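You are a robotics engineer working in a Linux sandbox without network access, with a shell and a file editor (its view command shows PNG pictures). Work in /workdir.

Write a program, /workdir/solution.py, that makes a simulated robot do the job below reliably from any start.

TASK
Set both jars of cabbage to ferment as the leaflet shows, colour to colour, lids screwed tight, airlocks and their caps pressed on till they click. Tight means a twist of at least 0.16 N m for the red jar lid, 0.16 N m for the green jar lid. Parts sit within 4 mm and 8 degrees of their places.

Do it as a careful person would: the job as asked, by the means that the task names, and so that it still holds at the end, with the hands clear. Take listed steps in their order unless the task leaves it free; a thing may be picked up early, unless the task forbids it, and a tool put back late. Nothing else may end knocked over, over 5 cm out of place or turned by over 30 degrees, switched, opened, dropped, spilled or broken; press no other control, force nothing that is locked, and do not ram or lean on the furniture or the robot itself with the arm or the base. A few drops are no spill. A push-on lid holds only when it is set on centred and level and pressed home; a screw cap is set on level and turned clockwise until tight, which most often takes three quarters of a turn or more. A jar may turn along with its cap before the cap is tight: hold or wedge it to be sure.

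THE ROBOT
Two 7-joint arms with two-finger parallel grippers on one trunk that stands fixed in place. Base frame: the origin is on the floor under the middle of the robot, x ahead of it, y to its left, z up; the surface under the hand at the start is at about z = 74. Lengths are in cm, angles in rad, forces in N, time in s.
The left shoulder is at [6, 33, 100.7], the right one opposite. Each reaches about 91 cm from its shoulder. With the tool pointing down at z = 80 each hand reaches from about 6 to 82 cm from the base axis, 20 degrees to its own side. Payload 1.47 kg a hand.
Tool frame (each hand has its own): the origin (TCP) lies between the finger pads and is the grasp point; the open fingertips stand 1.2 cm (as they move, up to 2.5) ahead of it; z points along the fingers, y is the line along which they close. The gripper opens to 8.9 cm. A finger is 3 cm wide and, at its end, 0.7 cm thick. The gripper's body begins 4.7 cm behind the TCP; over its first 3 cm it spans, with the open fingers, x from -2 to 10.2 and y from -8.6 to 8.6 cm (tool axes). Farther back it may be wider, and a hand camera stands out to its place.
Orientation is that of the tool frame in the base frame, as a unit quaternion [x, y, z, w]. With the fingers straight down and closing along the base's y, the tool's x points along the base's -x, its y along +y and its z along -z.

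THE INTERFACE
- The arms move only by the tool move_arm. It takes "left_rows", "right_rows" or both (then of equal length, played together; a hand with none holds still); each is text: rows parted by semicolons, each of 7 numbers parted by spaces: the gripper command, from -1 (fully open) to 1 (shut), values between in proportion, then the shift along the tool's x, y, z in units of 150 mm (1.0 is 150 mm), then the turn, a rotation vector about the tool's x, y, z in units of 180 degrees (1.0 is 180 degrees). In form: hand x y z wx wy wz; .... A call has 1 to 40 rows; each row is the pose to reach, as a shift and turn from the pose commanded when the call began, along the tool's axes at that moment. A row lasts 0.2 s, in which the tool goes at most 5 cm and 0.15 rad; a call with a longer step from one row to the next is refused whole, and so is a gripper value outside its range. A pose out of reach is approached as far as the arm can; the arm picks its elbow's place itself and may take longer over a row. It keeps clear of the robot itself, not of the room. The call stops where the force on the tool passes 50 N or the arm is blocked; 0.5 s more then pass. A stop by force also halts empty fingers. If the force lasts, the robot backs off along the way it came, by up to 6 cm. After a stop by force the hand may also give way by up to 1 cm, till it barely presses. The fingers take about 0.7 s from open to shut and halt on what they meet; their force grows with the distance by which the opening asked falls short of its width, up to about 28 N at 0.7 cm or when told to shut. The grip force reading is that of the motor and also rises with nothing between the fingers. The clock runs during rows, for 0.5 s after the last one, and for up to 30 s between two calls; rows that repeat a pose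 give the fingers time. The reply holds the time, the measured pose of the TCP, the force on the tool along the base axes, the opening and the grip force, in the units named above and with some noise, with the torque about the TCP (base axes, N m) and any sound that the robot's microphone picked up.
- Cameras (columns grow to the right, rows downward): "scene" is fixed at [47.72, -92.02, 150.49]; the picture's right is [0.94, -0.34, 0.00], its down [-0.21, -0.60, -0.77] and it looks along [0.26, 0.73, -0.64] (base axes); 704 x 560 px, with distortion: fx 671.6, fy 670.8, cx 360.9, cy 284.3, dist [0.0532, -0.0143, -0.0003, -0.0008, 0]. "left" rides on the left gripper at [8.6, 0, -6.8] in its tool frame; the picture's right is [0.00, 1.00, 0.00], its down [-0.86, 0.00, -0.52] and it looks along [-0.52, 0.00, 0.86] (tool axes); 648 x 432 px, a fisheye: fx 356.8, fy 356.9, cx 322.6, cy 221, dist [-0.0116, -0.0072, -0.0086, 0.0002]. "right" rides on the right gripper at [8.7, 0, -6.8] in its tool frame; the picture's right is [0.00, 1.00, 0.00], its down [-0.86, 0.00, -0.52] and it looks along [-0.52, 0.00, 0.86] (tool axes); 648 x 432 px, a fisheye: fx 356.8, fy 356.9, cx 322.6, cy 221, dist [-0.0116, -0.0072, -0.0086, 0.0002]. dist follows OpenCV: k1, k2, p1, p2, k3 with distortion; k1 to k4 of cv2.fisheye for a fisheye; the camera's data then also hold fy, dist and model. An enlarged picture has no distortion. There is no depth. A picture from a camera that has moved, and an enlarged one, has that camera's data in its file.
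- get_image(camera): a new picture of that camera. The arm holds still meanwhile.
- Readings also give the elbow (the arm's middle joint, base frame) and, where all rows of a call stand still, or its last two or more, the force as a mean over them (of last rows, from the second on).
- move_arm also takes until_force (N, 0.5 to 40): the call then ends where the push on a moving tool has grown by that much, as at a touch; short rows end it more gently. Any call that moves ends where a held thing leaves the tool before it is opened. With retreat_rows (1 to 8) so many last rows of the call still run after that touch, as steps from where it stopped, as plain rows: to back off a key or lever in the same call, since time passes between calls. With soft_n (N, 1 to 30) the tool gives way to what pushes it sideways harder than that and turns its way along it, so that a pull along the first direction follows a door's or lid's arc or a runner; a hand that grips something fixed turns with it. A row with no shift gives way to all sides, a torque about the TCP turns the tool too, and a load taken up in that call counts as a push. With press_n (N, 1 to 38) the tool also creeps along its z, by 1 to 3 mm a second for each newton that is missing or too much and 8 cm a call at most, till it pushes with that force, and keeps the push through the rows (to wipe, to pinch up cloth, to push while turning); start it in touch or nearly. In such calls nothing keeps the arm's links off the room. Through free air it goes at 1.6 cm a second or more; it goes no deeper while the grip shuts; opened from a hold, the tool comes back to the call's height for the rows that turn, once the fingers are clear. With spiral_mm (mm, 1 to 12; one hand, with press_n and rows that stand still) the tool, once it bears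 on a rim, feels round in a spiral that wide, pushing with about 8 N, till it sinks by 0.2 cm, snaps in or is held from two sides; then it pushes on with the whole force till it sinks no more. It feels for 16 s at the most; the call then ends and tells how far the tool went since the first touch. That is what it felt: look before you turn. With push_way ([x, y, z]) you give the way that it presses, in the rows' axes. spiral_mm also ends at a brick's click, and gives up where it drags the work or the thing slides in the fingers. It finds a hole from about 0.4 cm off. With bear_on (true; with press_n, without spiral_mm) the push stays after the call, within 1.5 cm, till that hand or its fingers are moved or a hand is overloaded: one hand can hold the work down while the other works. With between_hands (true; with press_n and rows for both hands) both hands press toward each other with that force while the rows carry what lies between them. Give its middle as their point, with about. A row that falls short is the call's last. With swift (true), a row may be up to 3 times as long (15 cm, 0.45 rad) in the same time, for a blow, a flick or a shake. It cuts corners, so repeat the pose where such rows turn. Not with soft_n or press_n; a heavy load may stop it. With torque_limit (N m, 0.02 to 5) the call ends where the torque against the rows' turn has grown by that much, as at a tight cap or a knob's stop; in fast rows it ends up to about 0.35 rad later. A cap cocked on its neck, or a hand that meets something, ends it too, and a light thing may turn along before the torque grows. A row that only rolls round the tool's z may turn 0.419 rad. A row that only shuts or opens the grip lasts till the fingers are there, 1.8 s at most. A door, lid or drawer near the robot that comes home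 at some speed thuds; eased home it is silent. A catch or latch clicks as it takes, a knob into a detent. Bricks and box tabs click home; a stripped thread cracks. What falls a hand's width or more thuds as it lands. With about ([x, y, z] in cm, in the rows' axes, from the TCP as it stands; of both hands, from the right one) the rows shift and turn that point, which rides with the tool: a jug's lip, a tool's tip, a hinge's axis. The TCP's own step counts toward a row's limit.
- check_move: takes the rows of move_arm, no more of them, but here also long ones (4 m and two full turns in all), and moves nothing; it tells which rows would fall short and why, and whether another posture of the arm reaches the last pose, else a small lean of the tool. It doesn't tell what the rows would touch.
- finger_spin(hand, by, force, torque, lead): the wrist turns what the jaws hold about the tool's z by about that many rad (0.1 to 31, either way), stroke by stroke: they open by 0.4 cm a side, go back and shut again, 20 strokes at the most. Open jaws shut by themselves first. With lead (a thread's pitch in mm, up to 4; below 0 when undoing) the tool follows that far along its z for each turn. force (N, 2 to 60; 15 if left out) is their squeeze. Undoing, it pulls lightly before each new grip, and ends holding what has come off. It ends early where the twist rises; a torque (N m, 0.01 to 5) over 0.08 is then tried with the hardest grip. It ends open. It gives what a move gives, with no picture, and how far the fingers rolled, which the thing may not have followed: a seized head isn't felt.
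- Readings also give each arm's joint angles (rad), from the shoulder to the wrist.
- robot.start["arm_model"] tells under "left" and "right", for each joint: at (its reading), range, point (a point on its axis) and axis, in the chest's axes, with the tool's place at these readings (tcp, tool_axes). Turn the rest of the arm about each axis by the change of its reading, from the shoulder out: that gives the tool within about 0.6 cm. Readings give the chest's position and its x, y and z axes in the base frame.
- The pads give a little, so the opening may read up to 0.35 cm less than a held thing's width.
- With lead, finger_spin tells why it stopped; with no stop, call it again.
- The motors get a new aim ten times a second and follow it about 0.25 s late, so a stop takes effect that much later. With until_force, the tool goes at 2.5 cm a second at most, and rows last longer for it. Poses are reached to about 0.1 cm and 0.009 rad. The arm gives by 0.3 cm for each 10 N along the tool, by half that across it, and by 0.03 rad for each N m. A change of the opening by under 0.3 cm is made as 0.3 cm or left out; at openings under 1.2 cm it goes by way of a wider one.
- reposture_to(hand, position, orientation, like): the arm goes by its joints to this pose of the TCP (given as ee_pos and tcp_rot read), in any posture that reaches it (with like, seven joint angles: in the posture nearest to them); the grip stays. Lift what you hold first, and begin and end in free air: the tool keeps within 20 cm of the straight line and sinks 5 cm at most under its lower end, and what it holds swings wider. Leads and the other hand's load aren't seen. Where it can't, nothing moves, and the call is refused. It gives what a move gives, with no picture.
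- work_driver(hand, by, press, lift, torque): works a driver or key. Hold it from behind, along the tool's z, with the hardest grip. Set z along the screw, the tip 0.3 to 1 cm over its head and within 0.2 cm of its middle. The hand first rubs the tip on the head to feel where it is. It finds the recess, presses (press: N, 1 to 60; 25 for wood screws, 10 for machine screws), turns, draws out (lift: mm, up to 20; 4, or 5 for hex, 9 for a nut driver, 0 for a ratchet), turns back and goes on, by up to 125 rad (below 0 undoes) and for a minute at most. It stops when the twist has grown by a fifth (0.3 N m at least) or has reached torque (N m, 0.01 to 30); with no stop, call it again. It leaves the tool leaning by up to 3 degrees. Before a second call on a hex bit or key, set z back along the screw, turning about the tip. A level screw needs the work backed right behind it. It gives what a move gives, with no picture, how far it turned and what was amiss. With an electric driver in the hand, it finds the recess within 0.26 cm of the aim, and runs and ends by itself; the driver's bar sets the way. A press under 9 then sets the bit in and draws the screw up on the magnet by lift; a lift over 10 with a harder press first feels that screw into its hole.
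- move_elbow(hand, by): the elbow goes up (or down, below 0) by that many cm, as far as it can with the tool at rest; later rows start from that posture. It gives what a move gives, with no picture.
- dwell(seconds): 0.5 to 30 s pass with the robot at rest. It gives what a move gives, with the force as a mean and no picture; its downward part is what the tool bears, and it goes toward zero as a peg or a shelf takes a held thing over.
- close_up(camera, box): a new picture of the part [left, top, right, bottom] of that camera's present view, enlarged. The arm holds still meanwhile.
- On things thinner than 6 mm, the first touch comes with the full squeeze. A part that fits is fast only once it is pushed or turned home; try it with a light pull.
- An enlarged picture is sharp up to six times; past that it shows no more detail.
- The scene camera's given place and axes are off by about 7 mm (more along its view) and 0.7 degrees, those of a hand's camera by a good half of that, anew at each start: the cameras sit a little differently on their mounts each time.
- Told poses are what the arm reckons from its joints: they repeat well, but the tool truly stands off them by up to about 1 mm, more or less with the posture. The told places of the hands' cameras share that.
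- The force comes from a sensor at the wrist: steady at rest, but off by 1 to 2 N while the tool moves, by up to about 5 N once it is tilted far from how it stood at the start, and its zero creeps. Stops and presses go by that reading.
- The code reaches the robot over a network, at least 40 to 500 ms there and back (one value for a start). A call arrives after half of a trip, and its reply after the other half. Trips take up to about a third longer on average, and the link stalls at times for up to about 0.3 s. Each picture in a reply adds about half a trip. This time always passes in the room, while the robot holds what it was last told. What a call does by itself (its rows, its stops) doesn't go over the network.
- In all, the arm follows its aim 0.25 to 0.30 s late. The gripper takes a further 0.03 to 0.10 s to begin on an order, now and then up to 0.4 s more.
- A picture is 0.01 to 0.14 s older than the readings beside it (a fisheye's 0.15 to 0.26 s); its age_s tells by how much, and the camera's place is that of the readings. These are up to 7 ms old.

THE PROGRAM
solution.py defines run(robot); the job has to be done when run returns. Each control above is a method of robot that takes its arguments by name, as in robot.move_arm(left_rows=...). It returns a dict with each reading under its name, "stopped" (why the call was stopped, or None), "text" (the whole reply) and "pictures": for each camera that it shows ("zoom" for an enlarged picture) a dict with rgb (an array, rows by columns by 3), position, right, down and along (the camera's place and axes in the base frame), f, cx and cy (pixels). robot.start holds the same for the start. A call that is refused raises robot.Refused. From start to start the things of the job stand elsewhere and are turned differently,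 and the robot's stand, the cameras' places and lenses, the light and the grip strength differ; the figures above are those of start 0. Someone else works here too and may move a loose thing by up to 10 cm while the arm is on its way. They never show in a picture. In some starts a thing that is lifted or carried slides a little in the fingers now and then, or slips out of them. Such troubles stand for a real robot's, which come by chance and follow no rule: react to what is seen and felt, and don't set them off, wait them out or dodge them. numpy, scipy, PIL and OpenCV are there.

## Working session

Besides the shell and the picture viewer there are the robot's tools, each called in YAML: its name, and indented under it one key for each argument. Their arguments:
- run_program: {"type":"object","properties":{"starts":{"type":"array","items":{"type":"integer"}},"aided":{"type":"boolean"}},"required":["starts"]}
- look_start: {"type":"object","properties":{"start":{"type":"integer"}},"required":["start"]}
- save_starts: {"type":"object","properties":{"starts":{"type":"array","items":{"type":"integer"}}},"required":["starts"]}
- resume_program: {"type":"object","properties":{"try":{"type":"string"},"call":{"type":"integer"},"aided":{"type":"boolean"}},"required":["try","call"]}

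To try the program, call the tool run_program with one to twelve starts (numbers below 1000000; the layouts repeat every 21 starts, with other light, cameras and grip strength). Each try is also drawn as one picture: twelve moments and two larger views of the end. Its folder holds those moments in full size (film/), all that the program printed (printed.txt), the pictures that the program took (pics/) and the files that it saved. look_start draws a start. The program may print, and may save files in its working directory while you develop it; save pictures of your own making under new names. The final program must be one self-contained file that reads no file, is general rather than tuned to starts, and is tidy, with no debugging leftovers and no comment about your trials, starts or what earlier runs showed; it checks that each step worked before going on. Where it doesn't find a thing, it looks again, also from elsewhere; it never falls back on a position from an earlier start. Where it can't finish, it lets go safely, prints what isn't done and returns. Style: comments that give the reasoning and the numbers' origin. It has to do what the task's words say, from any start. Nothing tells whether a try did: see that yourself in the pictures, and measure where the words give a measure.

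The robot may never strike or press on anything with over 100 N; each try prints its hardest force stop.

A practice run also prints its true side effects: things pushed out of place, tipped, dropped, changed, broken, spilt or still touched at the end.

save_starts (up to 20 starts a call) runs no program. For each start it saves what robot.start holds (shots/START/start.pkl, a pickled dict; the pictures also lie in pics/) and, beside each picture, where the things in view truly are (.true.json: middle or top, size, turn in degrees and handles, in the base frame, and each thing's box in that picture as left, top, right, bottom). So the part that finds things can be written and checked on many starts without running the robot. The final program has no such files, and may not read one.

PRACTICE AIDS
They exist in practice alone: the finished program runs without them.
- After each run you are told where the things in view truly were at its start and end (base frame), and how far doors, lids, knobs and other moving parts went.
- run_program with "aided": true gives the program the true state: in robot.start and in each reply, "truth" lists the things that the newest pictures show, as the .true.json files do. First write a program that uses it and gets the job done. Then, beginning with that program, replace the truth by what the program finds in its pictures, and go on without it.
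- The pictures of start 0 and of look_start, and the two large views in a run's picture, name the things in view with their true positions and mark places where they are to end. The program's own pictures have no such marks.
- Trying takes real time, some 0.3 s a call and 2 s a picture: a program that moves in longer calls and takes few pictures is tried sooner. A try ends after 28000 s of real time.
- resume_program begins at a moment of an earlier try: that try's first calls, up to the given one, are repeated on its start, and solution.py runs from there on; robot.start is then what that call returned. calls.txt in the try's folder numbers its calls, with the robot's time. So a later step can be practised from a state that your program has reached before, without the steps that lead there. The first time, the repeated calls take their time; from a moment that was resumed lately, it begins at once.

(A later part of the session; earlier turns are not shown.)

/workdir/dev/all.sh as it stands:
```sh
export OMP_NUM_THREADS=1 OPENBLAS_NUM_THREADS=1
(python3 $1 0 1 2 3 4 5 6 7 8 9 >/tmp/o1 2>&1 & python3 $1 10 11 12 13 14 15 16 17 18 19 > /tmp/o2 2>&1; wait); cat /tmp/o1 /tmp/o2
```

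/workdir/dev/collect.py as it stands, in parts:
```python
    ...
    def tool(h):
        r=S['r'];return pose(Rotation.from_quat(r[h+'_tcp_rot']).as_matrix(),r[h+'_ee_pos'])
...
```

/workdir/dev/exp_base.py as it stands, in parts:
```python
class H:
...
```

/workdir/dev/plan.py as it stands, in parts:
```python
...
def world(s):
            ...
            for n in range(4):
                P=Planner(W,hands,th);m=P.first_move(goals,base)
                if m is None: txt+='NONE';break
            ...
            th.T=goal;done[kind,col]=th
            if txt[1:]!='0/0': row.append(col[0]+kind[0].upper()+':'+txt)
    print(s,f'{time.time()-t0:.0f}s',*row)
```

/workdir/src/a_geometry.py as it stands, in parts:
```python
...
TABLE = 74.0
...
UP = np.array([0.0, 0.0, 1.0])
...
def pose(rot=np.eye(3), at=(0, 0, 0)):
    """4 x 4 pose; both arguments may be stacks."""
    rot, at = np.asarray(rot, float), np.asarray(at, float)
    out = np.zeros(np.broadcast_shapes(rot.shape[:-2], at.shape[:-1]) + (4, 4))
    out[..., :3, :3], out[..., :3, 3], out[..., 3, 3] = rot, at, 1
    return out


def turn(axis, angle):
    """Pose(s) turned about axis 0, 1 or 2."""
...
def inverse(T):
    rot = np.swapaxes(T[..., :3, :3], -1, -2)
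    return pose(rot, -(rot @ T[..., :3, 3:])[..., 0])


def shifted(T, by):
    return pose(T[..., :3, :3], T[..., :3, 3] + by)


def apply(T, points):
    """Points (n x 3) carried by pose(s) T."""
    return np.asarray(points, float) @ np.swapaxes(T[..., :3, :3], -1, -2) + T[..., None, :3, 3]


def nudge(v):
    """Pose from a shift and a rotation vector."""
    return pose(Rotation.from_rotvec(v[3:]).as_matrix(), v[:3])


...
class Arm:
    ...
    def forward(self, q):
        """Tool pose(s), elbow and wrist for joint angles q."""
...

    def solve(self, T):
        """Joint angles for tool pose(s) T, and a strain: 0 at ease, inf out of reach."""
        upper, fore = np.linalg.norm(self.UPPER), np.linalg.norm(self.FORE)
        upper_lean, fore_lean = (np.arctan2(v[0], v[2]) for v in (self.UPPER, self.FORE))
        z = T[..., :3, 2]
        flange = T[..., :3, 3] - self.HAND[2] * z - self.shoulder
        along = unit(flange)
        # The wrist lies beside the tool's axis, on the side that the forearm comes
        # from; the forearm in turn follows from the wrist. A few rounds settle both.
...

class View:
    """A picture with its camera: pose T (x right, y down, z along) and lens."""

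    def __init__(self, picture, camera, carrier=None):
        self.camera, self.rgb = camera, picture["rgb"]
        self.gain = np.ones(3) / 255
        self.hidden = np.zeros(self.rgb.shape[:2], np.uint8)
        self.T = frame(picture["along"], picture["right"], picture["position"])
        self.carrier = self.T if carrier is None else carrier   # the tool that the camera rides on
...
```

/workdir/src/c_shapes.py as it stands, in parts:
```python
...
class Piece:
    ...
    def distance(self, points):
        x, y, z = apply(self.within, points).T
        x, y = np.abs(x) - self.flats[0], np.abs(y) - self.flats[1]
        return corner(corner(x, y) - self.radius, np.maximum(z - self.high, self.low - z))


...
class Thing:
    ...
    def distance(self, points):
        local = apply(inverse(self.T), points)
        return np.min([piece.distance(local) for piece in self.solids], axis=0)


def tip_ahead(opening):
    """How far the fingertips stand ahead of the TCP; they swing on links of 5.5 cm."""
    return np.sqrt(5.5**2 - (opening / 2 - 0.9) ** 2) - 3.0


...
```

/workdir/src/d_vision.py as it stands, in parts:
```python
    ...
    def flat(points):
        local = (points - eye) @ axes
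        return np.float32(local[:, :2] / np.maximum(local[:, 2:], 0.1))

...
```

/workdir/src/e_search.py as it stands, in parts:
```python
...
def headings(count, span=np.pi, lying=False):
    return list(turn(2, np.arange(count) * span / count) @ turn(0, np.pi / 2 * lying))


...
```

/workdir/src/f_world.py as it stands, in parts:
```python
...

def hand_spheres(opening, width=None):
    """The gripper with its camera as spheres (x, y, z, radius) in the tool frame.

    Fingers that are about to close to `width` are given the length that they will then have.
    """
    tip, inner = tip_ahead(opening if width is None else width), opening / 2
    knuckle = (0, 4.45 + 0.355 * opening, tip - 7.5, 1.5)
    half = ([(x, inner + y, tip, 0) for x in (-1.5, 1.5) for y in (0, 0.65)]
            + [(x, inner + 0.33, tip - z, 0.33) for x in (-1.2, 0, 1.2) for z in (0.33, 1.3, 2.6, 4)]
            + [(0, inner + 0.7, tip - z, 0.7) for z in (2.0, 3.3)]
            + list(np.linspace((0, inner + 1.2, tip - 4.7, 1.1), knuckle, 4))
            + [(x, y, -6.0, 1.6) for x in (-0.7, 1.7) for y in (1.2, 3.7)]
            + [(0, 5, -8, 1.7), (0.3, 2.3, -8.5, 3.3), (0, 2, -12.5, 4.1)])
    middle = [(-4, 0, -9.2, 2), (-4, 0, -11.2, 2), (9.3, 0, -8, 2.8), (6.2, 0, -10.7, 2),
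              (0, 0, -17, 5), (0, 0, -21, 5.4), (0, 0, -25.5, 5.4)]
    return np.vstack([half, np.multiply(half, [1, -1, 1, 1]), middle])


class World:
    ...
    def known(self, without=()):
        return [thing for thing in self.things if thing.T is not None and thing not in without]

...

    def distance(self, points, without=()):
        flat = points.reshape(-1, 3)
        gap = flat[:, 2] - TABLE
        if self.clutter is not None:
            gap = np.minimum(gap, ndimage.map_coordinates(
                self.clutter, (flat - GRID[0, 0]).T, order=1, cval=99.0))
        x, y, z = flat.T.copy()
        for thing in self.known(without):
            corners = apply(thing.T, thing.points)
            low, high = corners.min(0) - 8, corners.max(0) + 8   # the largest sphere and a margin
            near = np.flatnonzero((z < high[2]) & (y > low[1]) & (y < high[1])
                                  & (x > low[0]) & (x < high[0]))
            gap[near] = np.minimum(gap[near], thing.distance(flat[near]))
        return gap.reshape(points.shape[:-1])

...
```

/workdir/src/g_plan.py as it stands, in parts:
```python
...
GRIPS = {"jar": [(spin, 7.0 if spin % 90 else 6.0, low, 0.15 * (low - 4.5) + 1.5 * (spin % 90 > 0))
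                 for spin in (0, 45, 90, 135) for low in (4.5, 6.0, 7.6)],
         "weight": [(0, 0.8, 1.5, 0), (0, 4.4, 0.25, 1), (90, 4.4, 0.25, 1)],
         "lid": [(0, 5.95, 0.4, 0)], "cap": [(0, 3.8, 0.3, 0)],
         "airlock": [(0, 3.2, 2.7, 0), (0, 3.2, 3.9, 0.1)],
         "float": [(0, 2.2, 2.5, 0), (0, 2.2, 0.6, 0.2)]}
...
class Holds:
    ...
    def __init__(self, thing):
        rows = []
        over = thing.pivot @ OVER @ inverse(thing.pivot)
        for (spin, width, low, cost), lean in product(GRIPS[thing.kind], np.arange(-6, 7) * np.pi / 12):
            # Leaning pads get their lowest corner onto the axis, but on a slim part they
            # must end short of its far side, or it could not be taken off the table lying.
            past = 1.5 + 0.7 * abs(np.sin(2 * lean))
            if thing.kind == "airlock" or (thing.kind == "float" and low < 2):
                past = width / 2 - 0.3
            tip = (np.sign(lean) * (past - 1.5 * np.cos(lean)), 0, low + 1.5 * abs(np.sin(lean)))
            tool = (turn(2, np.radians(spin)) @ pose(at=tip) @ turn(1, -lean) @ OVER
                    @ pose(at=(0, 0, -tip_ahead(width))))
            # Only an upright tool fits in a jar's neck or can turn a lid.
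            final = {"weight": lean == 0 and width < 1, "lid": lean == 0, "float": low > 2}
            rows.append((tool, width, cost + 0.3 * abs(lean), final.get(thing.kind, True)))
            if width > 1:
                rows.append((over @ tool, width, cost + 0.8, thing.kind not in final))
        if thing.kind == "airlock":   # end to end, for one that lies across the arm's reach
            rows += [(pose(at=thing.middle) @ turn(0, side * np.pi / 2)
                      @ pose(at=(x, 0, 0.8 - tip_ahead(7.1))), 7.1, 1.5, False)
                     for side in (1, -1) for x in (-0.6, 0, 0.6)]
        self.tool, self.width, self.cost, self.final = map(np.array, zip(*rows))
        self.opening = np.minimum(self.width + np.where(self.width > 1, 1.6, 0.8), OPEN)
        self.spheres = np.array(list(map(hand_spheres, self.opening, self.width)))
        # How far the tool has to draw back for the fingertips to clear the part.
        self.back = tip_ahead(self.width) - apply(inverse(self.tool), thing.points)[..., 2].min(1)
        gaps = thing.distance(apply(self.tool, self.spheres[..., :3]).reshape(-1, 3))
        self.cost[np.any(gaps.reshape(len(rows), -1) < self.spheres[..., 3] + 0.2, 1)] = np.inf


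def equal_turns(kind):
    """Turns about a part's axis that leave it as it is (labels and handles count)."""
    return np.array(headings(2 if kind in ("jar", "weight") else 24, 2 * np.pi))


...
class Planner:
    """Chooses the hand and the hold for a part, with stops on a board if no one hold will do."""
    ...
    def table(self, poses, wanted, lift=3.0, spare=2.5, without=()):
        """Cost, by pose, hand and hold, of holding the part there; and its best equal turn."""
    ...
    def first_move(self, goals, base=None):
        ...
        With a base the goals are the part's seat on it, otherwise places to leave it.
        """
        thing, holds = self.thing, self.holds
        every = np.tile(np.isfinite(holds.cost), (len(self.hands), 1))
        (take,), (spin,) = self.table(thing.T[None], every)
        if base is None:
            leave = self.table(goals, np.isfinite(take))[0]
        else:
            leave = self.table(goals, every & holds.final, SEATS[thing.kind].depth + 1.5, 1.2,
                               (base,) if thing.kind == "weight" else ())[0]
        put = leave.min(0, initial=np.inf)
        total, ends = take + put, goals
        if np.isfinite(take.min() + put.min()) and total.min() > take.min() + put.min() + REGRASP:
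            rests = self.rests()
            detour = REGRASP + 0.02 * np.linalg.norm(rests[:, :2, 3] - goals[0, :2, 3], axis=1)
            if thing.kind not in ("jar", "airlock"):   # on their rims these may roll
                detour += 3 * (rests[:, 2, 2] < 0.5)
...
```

View /tmp/a.png

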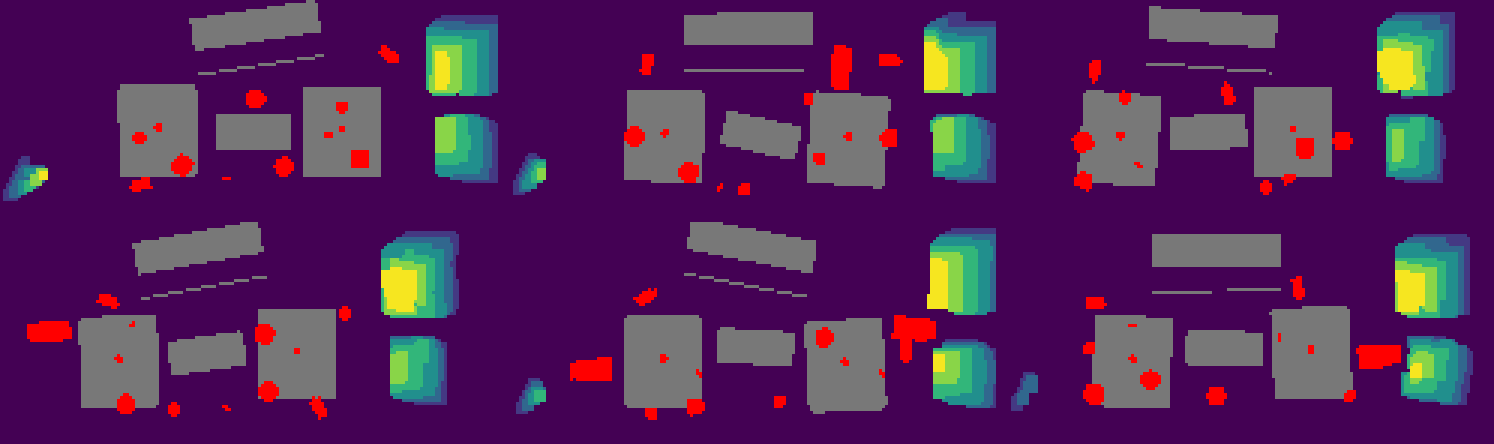

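```bash
cd /workdir && python3 - <<'E'
p='src/a_geometry.py';s=open(p).read()
a=s.index('    def solve(self, T):');b=s.index('class View:')
s=s[:a]+'''    def carry_wrist(self, T, roll):
        """For tool poses T and a roll of the last joint: heading, lift and elbow angle, the
        wrist's distance, and how far the wrist's hinge is from being square to the forearm."""
        upper, fore = np.linalg.norm(self.UPPER), np.linalg.norm(self.FORE)
        upper_lean, fore_lean = (np.arctan2(v[0], v[2]) for v in (self.UPPER, self.FORE))
        x, y, z, at = np.moveaxis(T[..., :3, :], (-1, -2), (0, 1))
        cos, sin = np.cos(roll), np.sin(roll)
        wrist = at - self.HAND[2] * z + self.HAND[0] * (x * cos - y * sin)
        hinge = x * sin + y * cos
        span = np.linalg.norm(wrist, axis=0)
        bend = np.arccos(np.clip((span**2 - upper**2 - fore**2) / (2 * upper * fore), -1, 1))
        heading = np.arctan2(wrist[1], wrist[0])
        lift = (np.arccos(wrist[2] / span) - upper_lean
                - np.arctan2(fore * np.sin(bend), upper + fore * np.cos(bend)))
        elbow = bend + upper_lean - fore_lean
        skew = (np.sin(lift + elbow) * (hinge[0] * np.cos(heading) + hinge[1] * np.sin(heading))
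                + np.cos(lift + elbow) * hinge[2])
        return heading, lift, elbow, span, skew

    def solve(self, T):
        """Joint angles for tool pose(s) T, and a strain: 0 at ease, inf out of reach."""
        shape, T = T.shape[:-2], shifted(T, -self.shoulder).reshape(-1, 4, 4)
        # The wrist lies beside the tool's axis, so the roll has to be found by trial:
        # a coarse scan for the skew's zeros, then the rule of false position.
        rolls = np.linspace(-2.85, 2.85, 13)
        skew = self.carry_wrist(T[:, None], rolls)[-1]
        which, k = np.nonzero((skew[:, :-1] > 0) != (skew[:, 1:] > 0))
        a, roll, at_a, at_roll = rolls[k], rolls[k + 1], skew[which, k], skew[which, k + 1]
        for _ in range(6):
            new = roll - at_roll * (roll - a) / (at_roll - at_a + 1e-15)
            heading, lift, elbow, span, skew = self.carry_wrist(T[which], new)
            crossed = (skew > 0) != (at_roll > 0)
            a, at_a = np.where(crossed, roll, a), np.where(crossed, at_roll, at_a / 2)
            roll, at_roll = new, skew
        z = (turn(1, -lift - elbow) @ turn(2, -heading) @ T[which])[:, :3, 2]
        x = (turn(1, -lift - elbow) @ turn(2, -heading) @ T[which] @ turn(2, np.pi - roll))[:, :3, 0]
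        hinge = np.cross(z, x)
        twist, nod = np.arctan2(-hinge[:, 0], hinge[:, 1]), np.arctan2(-x[:, 2], z[:, 2])
        q = np.stack([heading, lift, 0 * lift, elbow, twist, nod, roll], -1) * self.signs
        # Well inside the joints' ranges, with the whole arm ahead of the trunk.
        fine = ((span < self.STRETCH) & (np.abs(skew) < 0.005) & (lift > -0.6) & (elbow < 2.75)
                & (q[:, 0] > -0.7) & (q[:, 0] < 1.05) & (nod > -1.3) & (nod < 2.45)
                & (np.abs(twist) < np.where(nod > 0.5, 2.2, 1.3)))
        strain = (np.maximum(span - 62.5, 0) ** 2 * 0.2 + np.clip(0.6 - nod, 0, 0.6) * 2
                  + np.maximum(nod - 2.1, 0) * 2 + np.maximum(np.abs(roll) - 1.9, 0)
                  + np.maximum(np.abs(twist) - 1.0, 0) + 0.03 * np.abs(roll))
        postures, strains = np.zeros((len(T), 7)), np.full(len(T), np.inf)
        order = np.flatnonzero(fine)[np.argsort(strain[fine])]
        solved, first = np.unique(which[order], return_index=True)
        postures[solved], strains[solved] = q[order[first]], strain[order[first]]
        return postures.reshape(*shape, 7), strains.reshape(shape)


'''+s[b:]
s=s.replace('''        z = (turn(1, -lift - elbow) @ turn(2, -heading) @ T[which])[:, :3, 2]
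        x = (turn(1, -lift - elbow) @ turn(2, -heading) @ T[which] @ turn(2, np.pi - roll))[:, :3, 0]
        hinge = np.cross(z, x)
        twist, nod = np.arctan2(-hinge[:, 0], hinge[:, 1]), np.arctan2(-x[:, 2], z[:, 2])
''','''        M = turn(1, -lift - elbow) @ turn(2, -heading) @ T[which] @ self.FLIP @ turn(2, -roll)
        twist, nod = np.arctan2(-M[:, 0, 1], M[:, 1, 1]), np.arctan2(-M[:, 2, 0], M[:, 2, 2])
''')
open(p,'w').write(s)
p='src/g_plan.py';s=open(p).read()
s=s.replace("""        for (spin, width, low, cost), lean in product(GRIPS[thing.kind], np.arange(-6, 7) * np.pi / 12):""","""        leans = np.radians([-7, 7, *range(-90, 91, 15)])
        for (spin, width, low, cost), lean in product(GRIPS[thing.kind], leans):""")
s=s.replace('"weight": lean == 0 and width < 1','"weight": abs(lean) < 0.2 and width < 1')
s=s.replace("SEATS[thing.kind].depth + 1.5, 1.2,","SEATS[thing.kind].depth + 0.8, 0.2,")
open(p,'w').write(s)
E
cat > /tmp/t2.py <<'E'
__name__='x';exec(open('dev/plan.py').read())
W,hands=world(0);rng=np.random.default_rng(0)
for h in hands:
    q=rng.uniform([-.6,-.5,0,.45,-1.2,-1.2,-2.8],[1,1.5,0,2.6,1.2,2.4,2.8],(5000,7));T=h.arm.forward(q)[0];t=time.time();q2,c=h.arm.solve(T);ok=np.isfinite(c)
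    print(time.time()-t,ok.mean(),np.abs(h.arm.forward(q2)[0]-T)[ok].max(),(np.abs(q-q2).max(1)[ok]<.02).mean())
E
python3 /tmp/t2.py; bash dev/all.sh dev/plan.py 2>&1 | grep -o "^[0-9]* \|[a-zA-Z]*:[^ ]*\(NONE\|\[[0-9]*\]\)[^ ]*" | tr '\n' ' '
```

```text
0.021318912506103516 0.9326 0.009992542309559482 0.9736221316748874
0.01958942413330078 0.9302 0.010308892704976813 0.9677488712104924
0  rA:l15/90w7.1[7]l45/45 gA:NONE 1  2  gA:r15/90w7.1[6]r30/60 3  rJ:l30/120[6]r45/45 gA:r45/135[7]r30/60 4  5  6  7  8  rA:l15/90w7.1[7]r45/-45 9  rA:l15/90w7.1[7]l45/45 10  rA:l15/90w7.1[7]l30/60 11  gJ:r30/-120w7.0[9]r45/45w7.0 12  13  14  15  rA:l30/120[7]l45/45 gA:r45/90w7.1[7]r45/-45 16  gJ:r0/-90w7.0[8]r60/-30w7.0 rA:l15/90w7.1[6]r45/-45 17  rW:NONE rA:l15/90w7.1[7]l45/45 18  gJ:r30/120w7.0[9]r30/60w7.0 gA:r15/90w7.1[7]r30/60 19  gA:NONE 
```

```bash
cd /workdir && cat > /tmp/t.py <<'E'
__name__='x';exec(open('dev/plan.py').read())
W,hands=world(0);th=[w for w in W.things if str(w)=='green airlock'][0];P=Planner(W,hands,th);H=P.holds;arm=hands[1].arm
for g in np.flatnonzero(H.width>7):
    T=th.T@equal_turns('airlock')@H.tool[g];arm.STRETCH=70
    q,c=arm.solve(T)
    for k in np.flatnonzero(np.isfinite(c)&(T[:,2,2]<-.2)): 
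        sp=np.linalg.norm(arm.carry_wrist(shifted(T[k],-arm.shoulder),q[k,6]*arm.signs[6])[3])
        print(g,k,round(np.degrees(np.arccos(-T[k,2,2]))),q[k],round(sp,1),(W.distance(apply(T[k],H.spheres[g][:,:3]),[th])-H.spheres[g][:,3]).min())
W,hands=world(19);print([ (str(w),w.centre,w.T[:3,2]) for w in W.things if w.kind in('stand','leaflet')])
th=[w for w in W.things if str(w)=='green airlock'][0];P=Planner(W,hands,th);H=P.holds
goal=W.things[0].T@pose(at=[6.2,0,15.5]);ev=np.tile(np.isfinite(H.cost),(2,1));print(P.table(goal[None],ev&H.final,1.8,.2)[0].min(2))
E
python3 /tmp/t.py 2>&1 | grep -v Warn
```

```text
60 19 75 [-0.183  1.372  0.     0.812 -2.134  0.556 -0.798] 63.5 -7.272569741839209
60 21 45 [-0.21   1.48   0.     0.515 -0.68   0.514 -2.197] 64.8 -2.3543575928879474
60 22 30 [-0.207  1.476  0.     0.4   -0.308  0.811 -2.525] 67.9 0.453747373846781
61 19 75 [-0.181  1.381  0.     0.81  -2.142  0.561 -0.788] 63.5 -7.852125237612628
61 21 45 [-0.212  1.435  0.     0.605 -0.731  0.479 -2.14 ] 64.5 -2.7478999625082308
61 22 30 [-0.204  1.481  0.     0.4   -0.311  0.807 -2.519] 67.5 0.15374737384678383
62 19 75 [-0.179  1.391  0.     0.808 -2.149  0.566 -0.777] 63.5 -8.431680733386063
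62 21 45 [-0.213  1.405  0.     0.666 -0.774  0.455 -2.093] 64.3 -3.081958992386279
62 22 30 [-0.202  1.486  0.     0.4   -0.314  0.804 -2.514] 67.1 -0.14625262615321333
63 7 75 [-0.179  1.391  0.     0.808 -2.149  0.566  2.364] 63.5 -2.2016909999310883
63 9 45 [-0.213  1.405  0.     0.666 -0.774  0.455  1.049] 64.3 -0.45404196856664214
63 10 30 [-0.202  1.486  0.     0.4   -0.314  0.804  0.628] 67.1 -0.14625262615321333
64 7 75 [-0.181  1.381  0.     0.81  -2.142  0.561  2.354] 63.5 -1.8570079105287647
64 9 45 [-0.212  1.435  0.     0.605 -0.731  0.479  1.002] 64.5 -0.029777899854721568
64 10 30 [-0.204  1.481  0.     0.4   -0.311  0.807  0.622] 67.5 0.15374737384678383
65 7 75 [-0.183  1.372  0.     0.812 -2.134  0.556  2.343] 63.5 -1.7347323947947189
65 9 45 [-0.21   1.48   0.     0.515 -0.68   0.514  0.945] 64.8 0.394486168857199
65 10 30 [-0.207  1.476  0.     0.4   -0.308  0.811  0.617] 67.9 0.453747373846781
[('stand', array([63.432,  4.776, 75.6  ]), array([ 0., -0.,  1.])), ('leaflet', array([93.82 ,  3.566, 87.207]), array([-0., -0.,  1.]))]
[[0.02  0.005]]
```

```bash
cd /workdir && cat > src/g_plan.py <<'E'


# ---------------------------------------------------------------- planning

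OPEN = 8.88
ORDER = ("jar", "weight", "lid", "airlock", "float", "cap")   # the leaflet's steps
# For each part: what it goes on, and the heights of its foot over that thing's foot where
# it would meet the rim, where the hand sets it, and where it ends up.
Seat = namedtuple("Seat", "base rim set home")
SEATS = {"jar": Seat("stand", 3.2, 1.2, 1.2), "weight": Seat("jar", 13.7, 10.3, 10.3),
         "lid": Seat("jar", 13.7, 12.7, 12.3), "airlock": Seat("lid", 2.6, 1.65, 1.5),
         "float": Seat("airlock", 7.1, 4.9, 2.6), "cap": Seat("airlock", 7.1, 6.15, 6.0)}
# Grips across a part's axis: the turn about that axis in degrees, the width between the
# pads, the height of the fingertips over the foot, and a cost. A jar is best held by its
# faces and near its centre of gravity.
GRIPS = {"jar": [(spin, 7.1 if spin % 90 else 6.0, low, 0.15 * (low - 4.5) + 2.5 * (spin % 90 > 0))
                 for spin in (0, 45, 90, 135) for low in (4.5, 6.0, 7.6)],
         "weight": [(0, 0.8, 1.5, 0), (0, 4.4, 0.25, 1), (90, 4.4, 0.25, 1)],
         "lid": [(0, 5.95, 0.4, 0)], "cap": [(0, 3.8, 0.3, 0)],
         "airlock": [(0, 3.2, 2.7, 0), (0, 3.2, 3.9, 0.1)],
         "float": [(0, 2.2, 2.5, 0), (0, 2.2, 0.6, 0.2)]}
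REGRASP = 3.0   # the cost of setting a part down on the way
STANDOFF = 2.5   # between the fingertips and a part before the hand goes for it


class Holds:
    """All ways of holding a part: the tool's poses in the part's frame, with their data."""

    def __init__(self, thing, slack):
        rows = []
        over = thing.pivot @ OVER @ inverse(thing.pivot)
        leans = np.radians([-7, 7, *range(-90, 91, 15)])
        for (spin, width, low, cost), lean in product(GRIPS[thing.kind], leans):
            # Leaning pads get their lowest corner onto the axis, but on a slim part they
            # must end short of its far side, or it could not be taken off the table lying.
            past = 1.5 + 0.7 * abs(np.sin(2 * lean))
            if thing.kind == "airlock" or (thing.kind == "float" and low < 2):
                past = width / 2 - 0.3
            tip = (np.sign(lean) * (past - 1.5 * np.cos(lean)), 0, low + 1.5 * abs(np.sin(lean)))
            tool = (turn(2, np.radians(spin)) @ pose(at=tip) @ turn(1, -lean) @ OVER
                    @ pose(at=(0, 0, -tip_ahead(width))))
            # Only an upright tool fits in a jar's neck or can turn a lid.
            final = {"weight": abs(lean) < 0.2 and width < 1, "lid": lean == 0, "float": low > 2}
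            rows.append((tool, width, cost + 0.3 * abs(lean), final.get(thing.kind, True)))
            if width > 1:
                rows.append((over @ tool, width, cost + 0.8, thing.kind not in final))
        if thing.kind == "airlock":   # end to end, for one that lies across the arm's reach
            rows += [(pose(at=thing.middle) @ turn(0, side * np.pi / 2)
                      @ pose(at=(x, 0, 0.8 - tip_ahead(7.1))), 7.1, 1.5, False)
                     for side in (1, -1) for x in (-0.6, 0, 0.6)]
        self.tool, self.width, self.cost, self.final = map(np.array, zip(*rows))
        self.opening = np.minimum(self.width + np.where(self.width > 1, 1.6, 0.8) + slack, OPEN)
        self.spheres = np.array(list(map(hand_spheres, self.opening, self.width)))
        # How far the tool has to draw back for the fingertips to clear the part.
        self.back = tip_ahead(self.width) - apply(inverse(self.tool), thing.points)[..., 2].min(1)
        gaps = thing.distance(apply(self.tool, self.spheres[..., :3]).reshape(-1, 3))
        self.cost[np.any(gaps.reshape(len(rows), -1) < self.spheres[..., 3] + 0.2, 1)] = np.inf


Move = namedtuple("Move", "hand grasp hold width opening back ends final cost")


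class Planner:
    """Chooses the hand and the hold for a part, with stops on a board if no one hold will do.

    With a `skew` the fingers come at the part that much askew and swing it round as they close.
    """

    def __init__(self, world, hands, thing, skew=0.0, without=()):
        self.world, self.hands, self.thing = world, hands, thing
        self.without = (thing, *without)
        self.holds = Holds(thing, 6 * skew)
        # Turns about the part's axis that leave it as it is; labels and handles count.
        self.turns = np.array(headings(2 if thing.kind in ("jar", "weight") else 48, 2 * np.pi))
        self.skews = np.array([nudge([0, 0, 0, skew * np.cos(a), 0, skew * np.sin(a)])
                               for a in np.arange(8 if skew else 1) * np.pi / 4])

    def effort(self, hand, tools, index, base=None):
        """Cost of tool poses, with the holds of these indices, on the table or over a base.

        The hand must be able both to draw back from the part and to rise with it.
        """
        seat, holds = SEATS[self.thing.kind], self.holds
        back, lift = (STANDOFF, 3.0) if base is None else (0.2, seat.rim - seat.set + 0.8)
        without = self.without + ((base,) if self.thing.kind == "weight" else ())   # it is hollow
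        cost = np.where((np.abs(tools[:, 2, 1]) < 0.7) & (tools[:, 2, 2] < 0.3)
                        & (apply(tools, [CAMERA[:3]])[:, 0, 2] > TABLE + CAMERA[3]),
                        np.abs(tools[:, 2, 1]) + holds.cost[index] / 2, np.inf)
        for shift in (0, -tools[:, :3, 2] * (holds.back[index, None] + back), UP * lift):
            moved, alive = shifted(tools, shift), np.flatnonzero(np.isfinite(cost))
            for some in np.array_split(alive, 1 + len(alive) // 4000):
                q, strain = hand.arm.solve(moved[some])
                cost[some] += strain / 3
                q, some = q[np.isfinite(strain)], some[np.isfinite(strain)]
                gaps = self.world.gaps(hand.arm, q, holds.spheres[index[some]], without)
                crowding = np.sum(np.maximum(1.2 - gaps, 0) ** 2, 1)
                cost[some] += np.where(gaps.min(1) > 0.12, 0.05 * crowding, np.inf)
        return cost

    def table(self, poses, wanted, base=None, skews=np.eye(4)[None]):
        """By pose, hand and hold: the cost of holding the part there, and the tool's pose."""
        cost = np.full((len(poses), *wanted.shape), np.inf)
        best = np.zeros((*cost.shape, 4, 4), np.float32)
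        for (h, hand), (p, T) in product(enumerate(self.hands), enumerate(poses)):
            index = np.flatnonzero(wanted[h])
            if len(index):
                tools = T @ self.turns @ self.holds.tool[index, None, None] @ skews[:, None]
                tools = tools.reshape(len(index), -1, 4, 4)
                each = self.effort(hand, tools.reshape(-1, 4, 4), np.repeat(index, tools.shape[1]),
                                   base).reshape(len(index), -1)
                cost[p, h, index] = each.min(1)
                best[p, h, index] = tools[np.arange(len(index)), each.argmin(1)]
        return cost, best

    def rests(self, near):
        """Poses in which the part could be left on a board, at the best two spots of each."""
        thing = self.thing
        spins = {grip[0] for grip in GRIPS[thing.kind]}
        ways = headings(8 if thing.kind in ("jar", "weight") else 1) + [
            R @ turn(2, np.radians(spin)) for R in headings(12, 2 * np.pi, True) for spin in spins]
        ways = np.array(ways) @ inverse(thing.pivot)
        ways[:, 2, 3] -= apply(ways, thing.points)[..., 2].min(1)
        boards = [other for other in self.world.known() if other.kind == "board"]
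        poses = []
        for board in boards:
            spots = apply(board.T, list(product((-7, 0, 7), (-9, -4, 0, 4, 9), [BOARD])))
            spots = spots[spots[:, 0] < board.T[0, 3] + 3]   # the far part has a hole
            room = self.world.distance(spots + UP * 2, (thing, *boards), table=False)
            merit = np.minimum(room, 7) - 0.2 * np.linalg.norm(spots - near, axis=1)
            poses += [shifted(ways, spot) for spot in spots[np.argsort(-merit)[:2]]]
        poses = np.reshape(poses, (-1, 4, 4))
        shadows = apply(poses, thing.points[::5]) * (1 - UP) + UP * (TABLE + 2.5)
        return poses[self.world.distance(shadows, (thing, *boards), table=False).min(1) > 1.5]

    def takes(self):
        """By hand and hold: the cost of taking the part from where it is, and the tool's pose."""
        every = np.tile(np.isfinite(self.holds.cost), (len(self.hands), 1))
        (cost,), (tools,) = self.table(self.thing.T[None], every, skews=self.skews)
        return cost, tools

    def first_move(self, goals, base=None):
        """The first move on the cheapest way to one of the goals, or None.

        With a base the goals are the part's seat on it, otherwise places to leave it.
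        """
        thing, holds = self.thing, self.holds
        every = np.tile(np.isfinite(holds.cost), (len(self.hands), 1))
        take, grasps = self.takes()
        leave = self.table(goals, every & holds.final if base else np.isfinite(take), base)[0]
        put = leave.min(0, initial=np.inf)
        total, ends = take + put, goals
        if total.min() > take.min() + put.min() + REGRASP:
            rests = self.rests(goals[0, :3, 3])
            detour = REGRASP + 0.02 * np.linalg.norm(rests[:, :2, 3] - goals[0, :2, 3], axis=1)
            if thing.kind not in ("jar", "airlock"):   # on their rims these may roll
                detour += 3 * (rests[:, 2, 2] < 0.5)
            likely = [cost < np.sort(cost, None)[16] for cost in (take, put)]
            for wanted in (likely[0] | likely[1], every):
                there, onward = self.table(rests, wanted)[0], put
                for _ in range(3):   # enough to right a part that lies upside down
                    by_way = there + (detour + np.min(there + onward, (1, 2)))[:, None, None]
                    onward = np.minimum(put, by_way.min(0, initial=np.inf))
                if np.min(take + onward) < total.min():
                    total, ends, leave = take + onward, rests, by_way
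                if np.isfinite(total.min()):
                    break
        if not np.isfinite(total.min()):
            return None
        h, g = np.unravel_index(np.argmin(total), total.shape)
        final = ends is goals and base is not None
        return Move(self.hands[h], grasps[h, g].astype(float), holds.tool[g], holds.width[g],
                    holds.opening[g], holds.back[g],
                    ends if final else ends[[np.argmin(leave[:, h, g])]], final, total.min())

    def end_of(self, hand, ends, base=None):
        """The best of these poses for the part as the hand now holds it, or None."""
        poses = (ends[:, None] @ self.turns).reshape(-1, 4, 4)
        tools = poses @ inverse(hand.hold)
        unlike = np.abs(self.holds.width - hand.width) + np.linalg.norm(
            self.holds.tool[:, 2] - inverse(hand.hold)[2], axis=1)
        index = np.argmin(unlike + 0 * self.holds.cost if False else np.where(
            np.isfinite(self.holds.cost), unlike, np.inf))
        cost = self.effort(hand, tools, np.full(len(tools), index), base)
        cost += 0.1 * np.abs(hand.arm.solve(tools)[0] - hand.q).max(1, initial=0)
        return poses[np.argmin(cost)] if np.isfinite(cost.min(initial=np.inf)) else None
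E
python3 - <<'E'
p='/workdir/src/g_plan.py';s=open(p).read()
s=s.replace("""        index = np.argmin(unlike + 0 * self.holds.cost if False else np.where(
            np.isfinite(self.holds.cost), unlike, np.inf))
""","""        index = np.argmin(np.where(np.isfinite(self.holds.cost), unlike, np.inf))
""")
open(p,'w').write(s)
p='/workdir/src/f_world.py';s=open(p).read()
s=s.replace("def hand_spheres(","CAMERA = (9.3, 0, -8, 2.8)   # a sphere round the hand's camera\n\n\ndef hand_spheres(").replace("(9.3, 0, -8, 2.8), (6.2","CAMERA, (6.2")
s=s.replace("def distance(self, points, without=()):","def distance(self, points, without=(), table=True):").replace("gap = flat[:, 2] - TABLE","gap = flat[:, 2] - TABLE * table")
open(p,'w').write(s)
p='/workdir/dev/plan.py';s=open(p).read()
s=s.replace("P=Planner(W,hands,th);m=P.first_move(goals,base)","""for sk in(0,.3,.6):
                    P=Planner(W,hands,th,sk);m=P.first_move(goals,base)
                    if m: break
                    txt+='~'""").replace("P.total","m.cost").replace("if txt[1:]!='0/0'","if len(txt)>9 or '~' in txt")
open(p,'w').write(s)
E
bash dev/all.sh dev/plan.py 2>&1
```

```text
Traceback (most recent call last):
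  File "/workdir/dev/plan.py", line 20, in <module>
    goal=base.T@pose(at=[(POCKET if col=='green' else -POCKET)*(kind=='jar'),0,SEATS[kind].height])
                                                                               ^^^^^^^^^^^^^^^^^^
AttributeError: 'Seat' object has no attribute 'height'
Traceback (most recent call last):
  File "/workdir/dev/plan.py", line 20, in <module>
    goal=base.T@pose(at=[(POCKET if col=='green' else -POCKET)*(kind=='jar'),0,SEATS[kind].height])
                                                                               ^^^^^^^^^^^^^^^^^^
AttributeError: 'Seat' object has no attribute 'height'
```

```bash
cd /workdir && sed -i 's/SEATS\[kind\].height/SEATS[kind].set/' dev/plan.py && bash dev/all.sh dev/plan.py 2>&1
```

```text
0 4s rL:r15/15l0/0 rA:l30/-120[6]l45/45 gA:~r45/90w7.1[8]l30/60
1 2s gL:l15/15r0/0
2 5s rW:r45/45l0/0 gW:r43/60r0/0 gL:l15/15r0/0 gA:r7/90w7.1[6]r15/-75
3 6s rJ:l30/120[6]r45/-45 gJ:l30/30w7.1 rL:l30/30l0/0 gL:l15/15r0/0 gA:r45/135[6]r30/60
4 3s gJ:r30/120[7]l45/-45 rL:r5/-30r0/0
5 1s
6 2s rL:r15/15l0/0
7 1s
8 2s rL:r15/15l0/0 rA:l15/90w7.1[6]l45/45
9 3s rA:l7/90w7.1[6]l45/45
10 3s rA:l30/-120[6]l30/60
11 3s rJ:l30/60w7.1 gJ:r30/-120w7.1[11]r45/45w7.1
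12 2s gW:r34/30r0/0
13 2s gL:l22/45r0/0
14 2s gJ:r15/105r45/45
15 6s gJ:r15/105l60/-30 gL:l15/-15r0/0 rA:l30/120[7]l45/45 gA:r38/90w7.1[7]r30/-60
16 6s gJ:r0/-90w7.1[10]r45/45w7.1 gL:r15/15r0/0 rA:l15/90w7.1[6]l30/60
17 4s rW:~l13/-45l0/0 rL:r7/-30l0/0 rA:r7/90w7.1[7]l45/45
18 5s gJ:r30/120w7.1[11]r45/45w7.1 rL:r15/15l0/0 gA:r15/90w7.1[6]r30/60
19 3s gW:r44/-45r0/0 rL:r15/15l0/0 gA:~r14/-75
```

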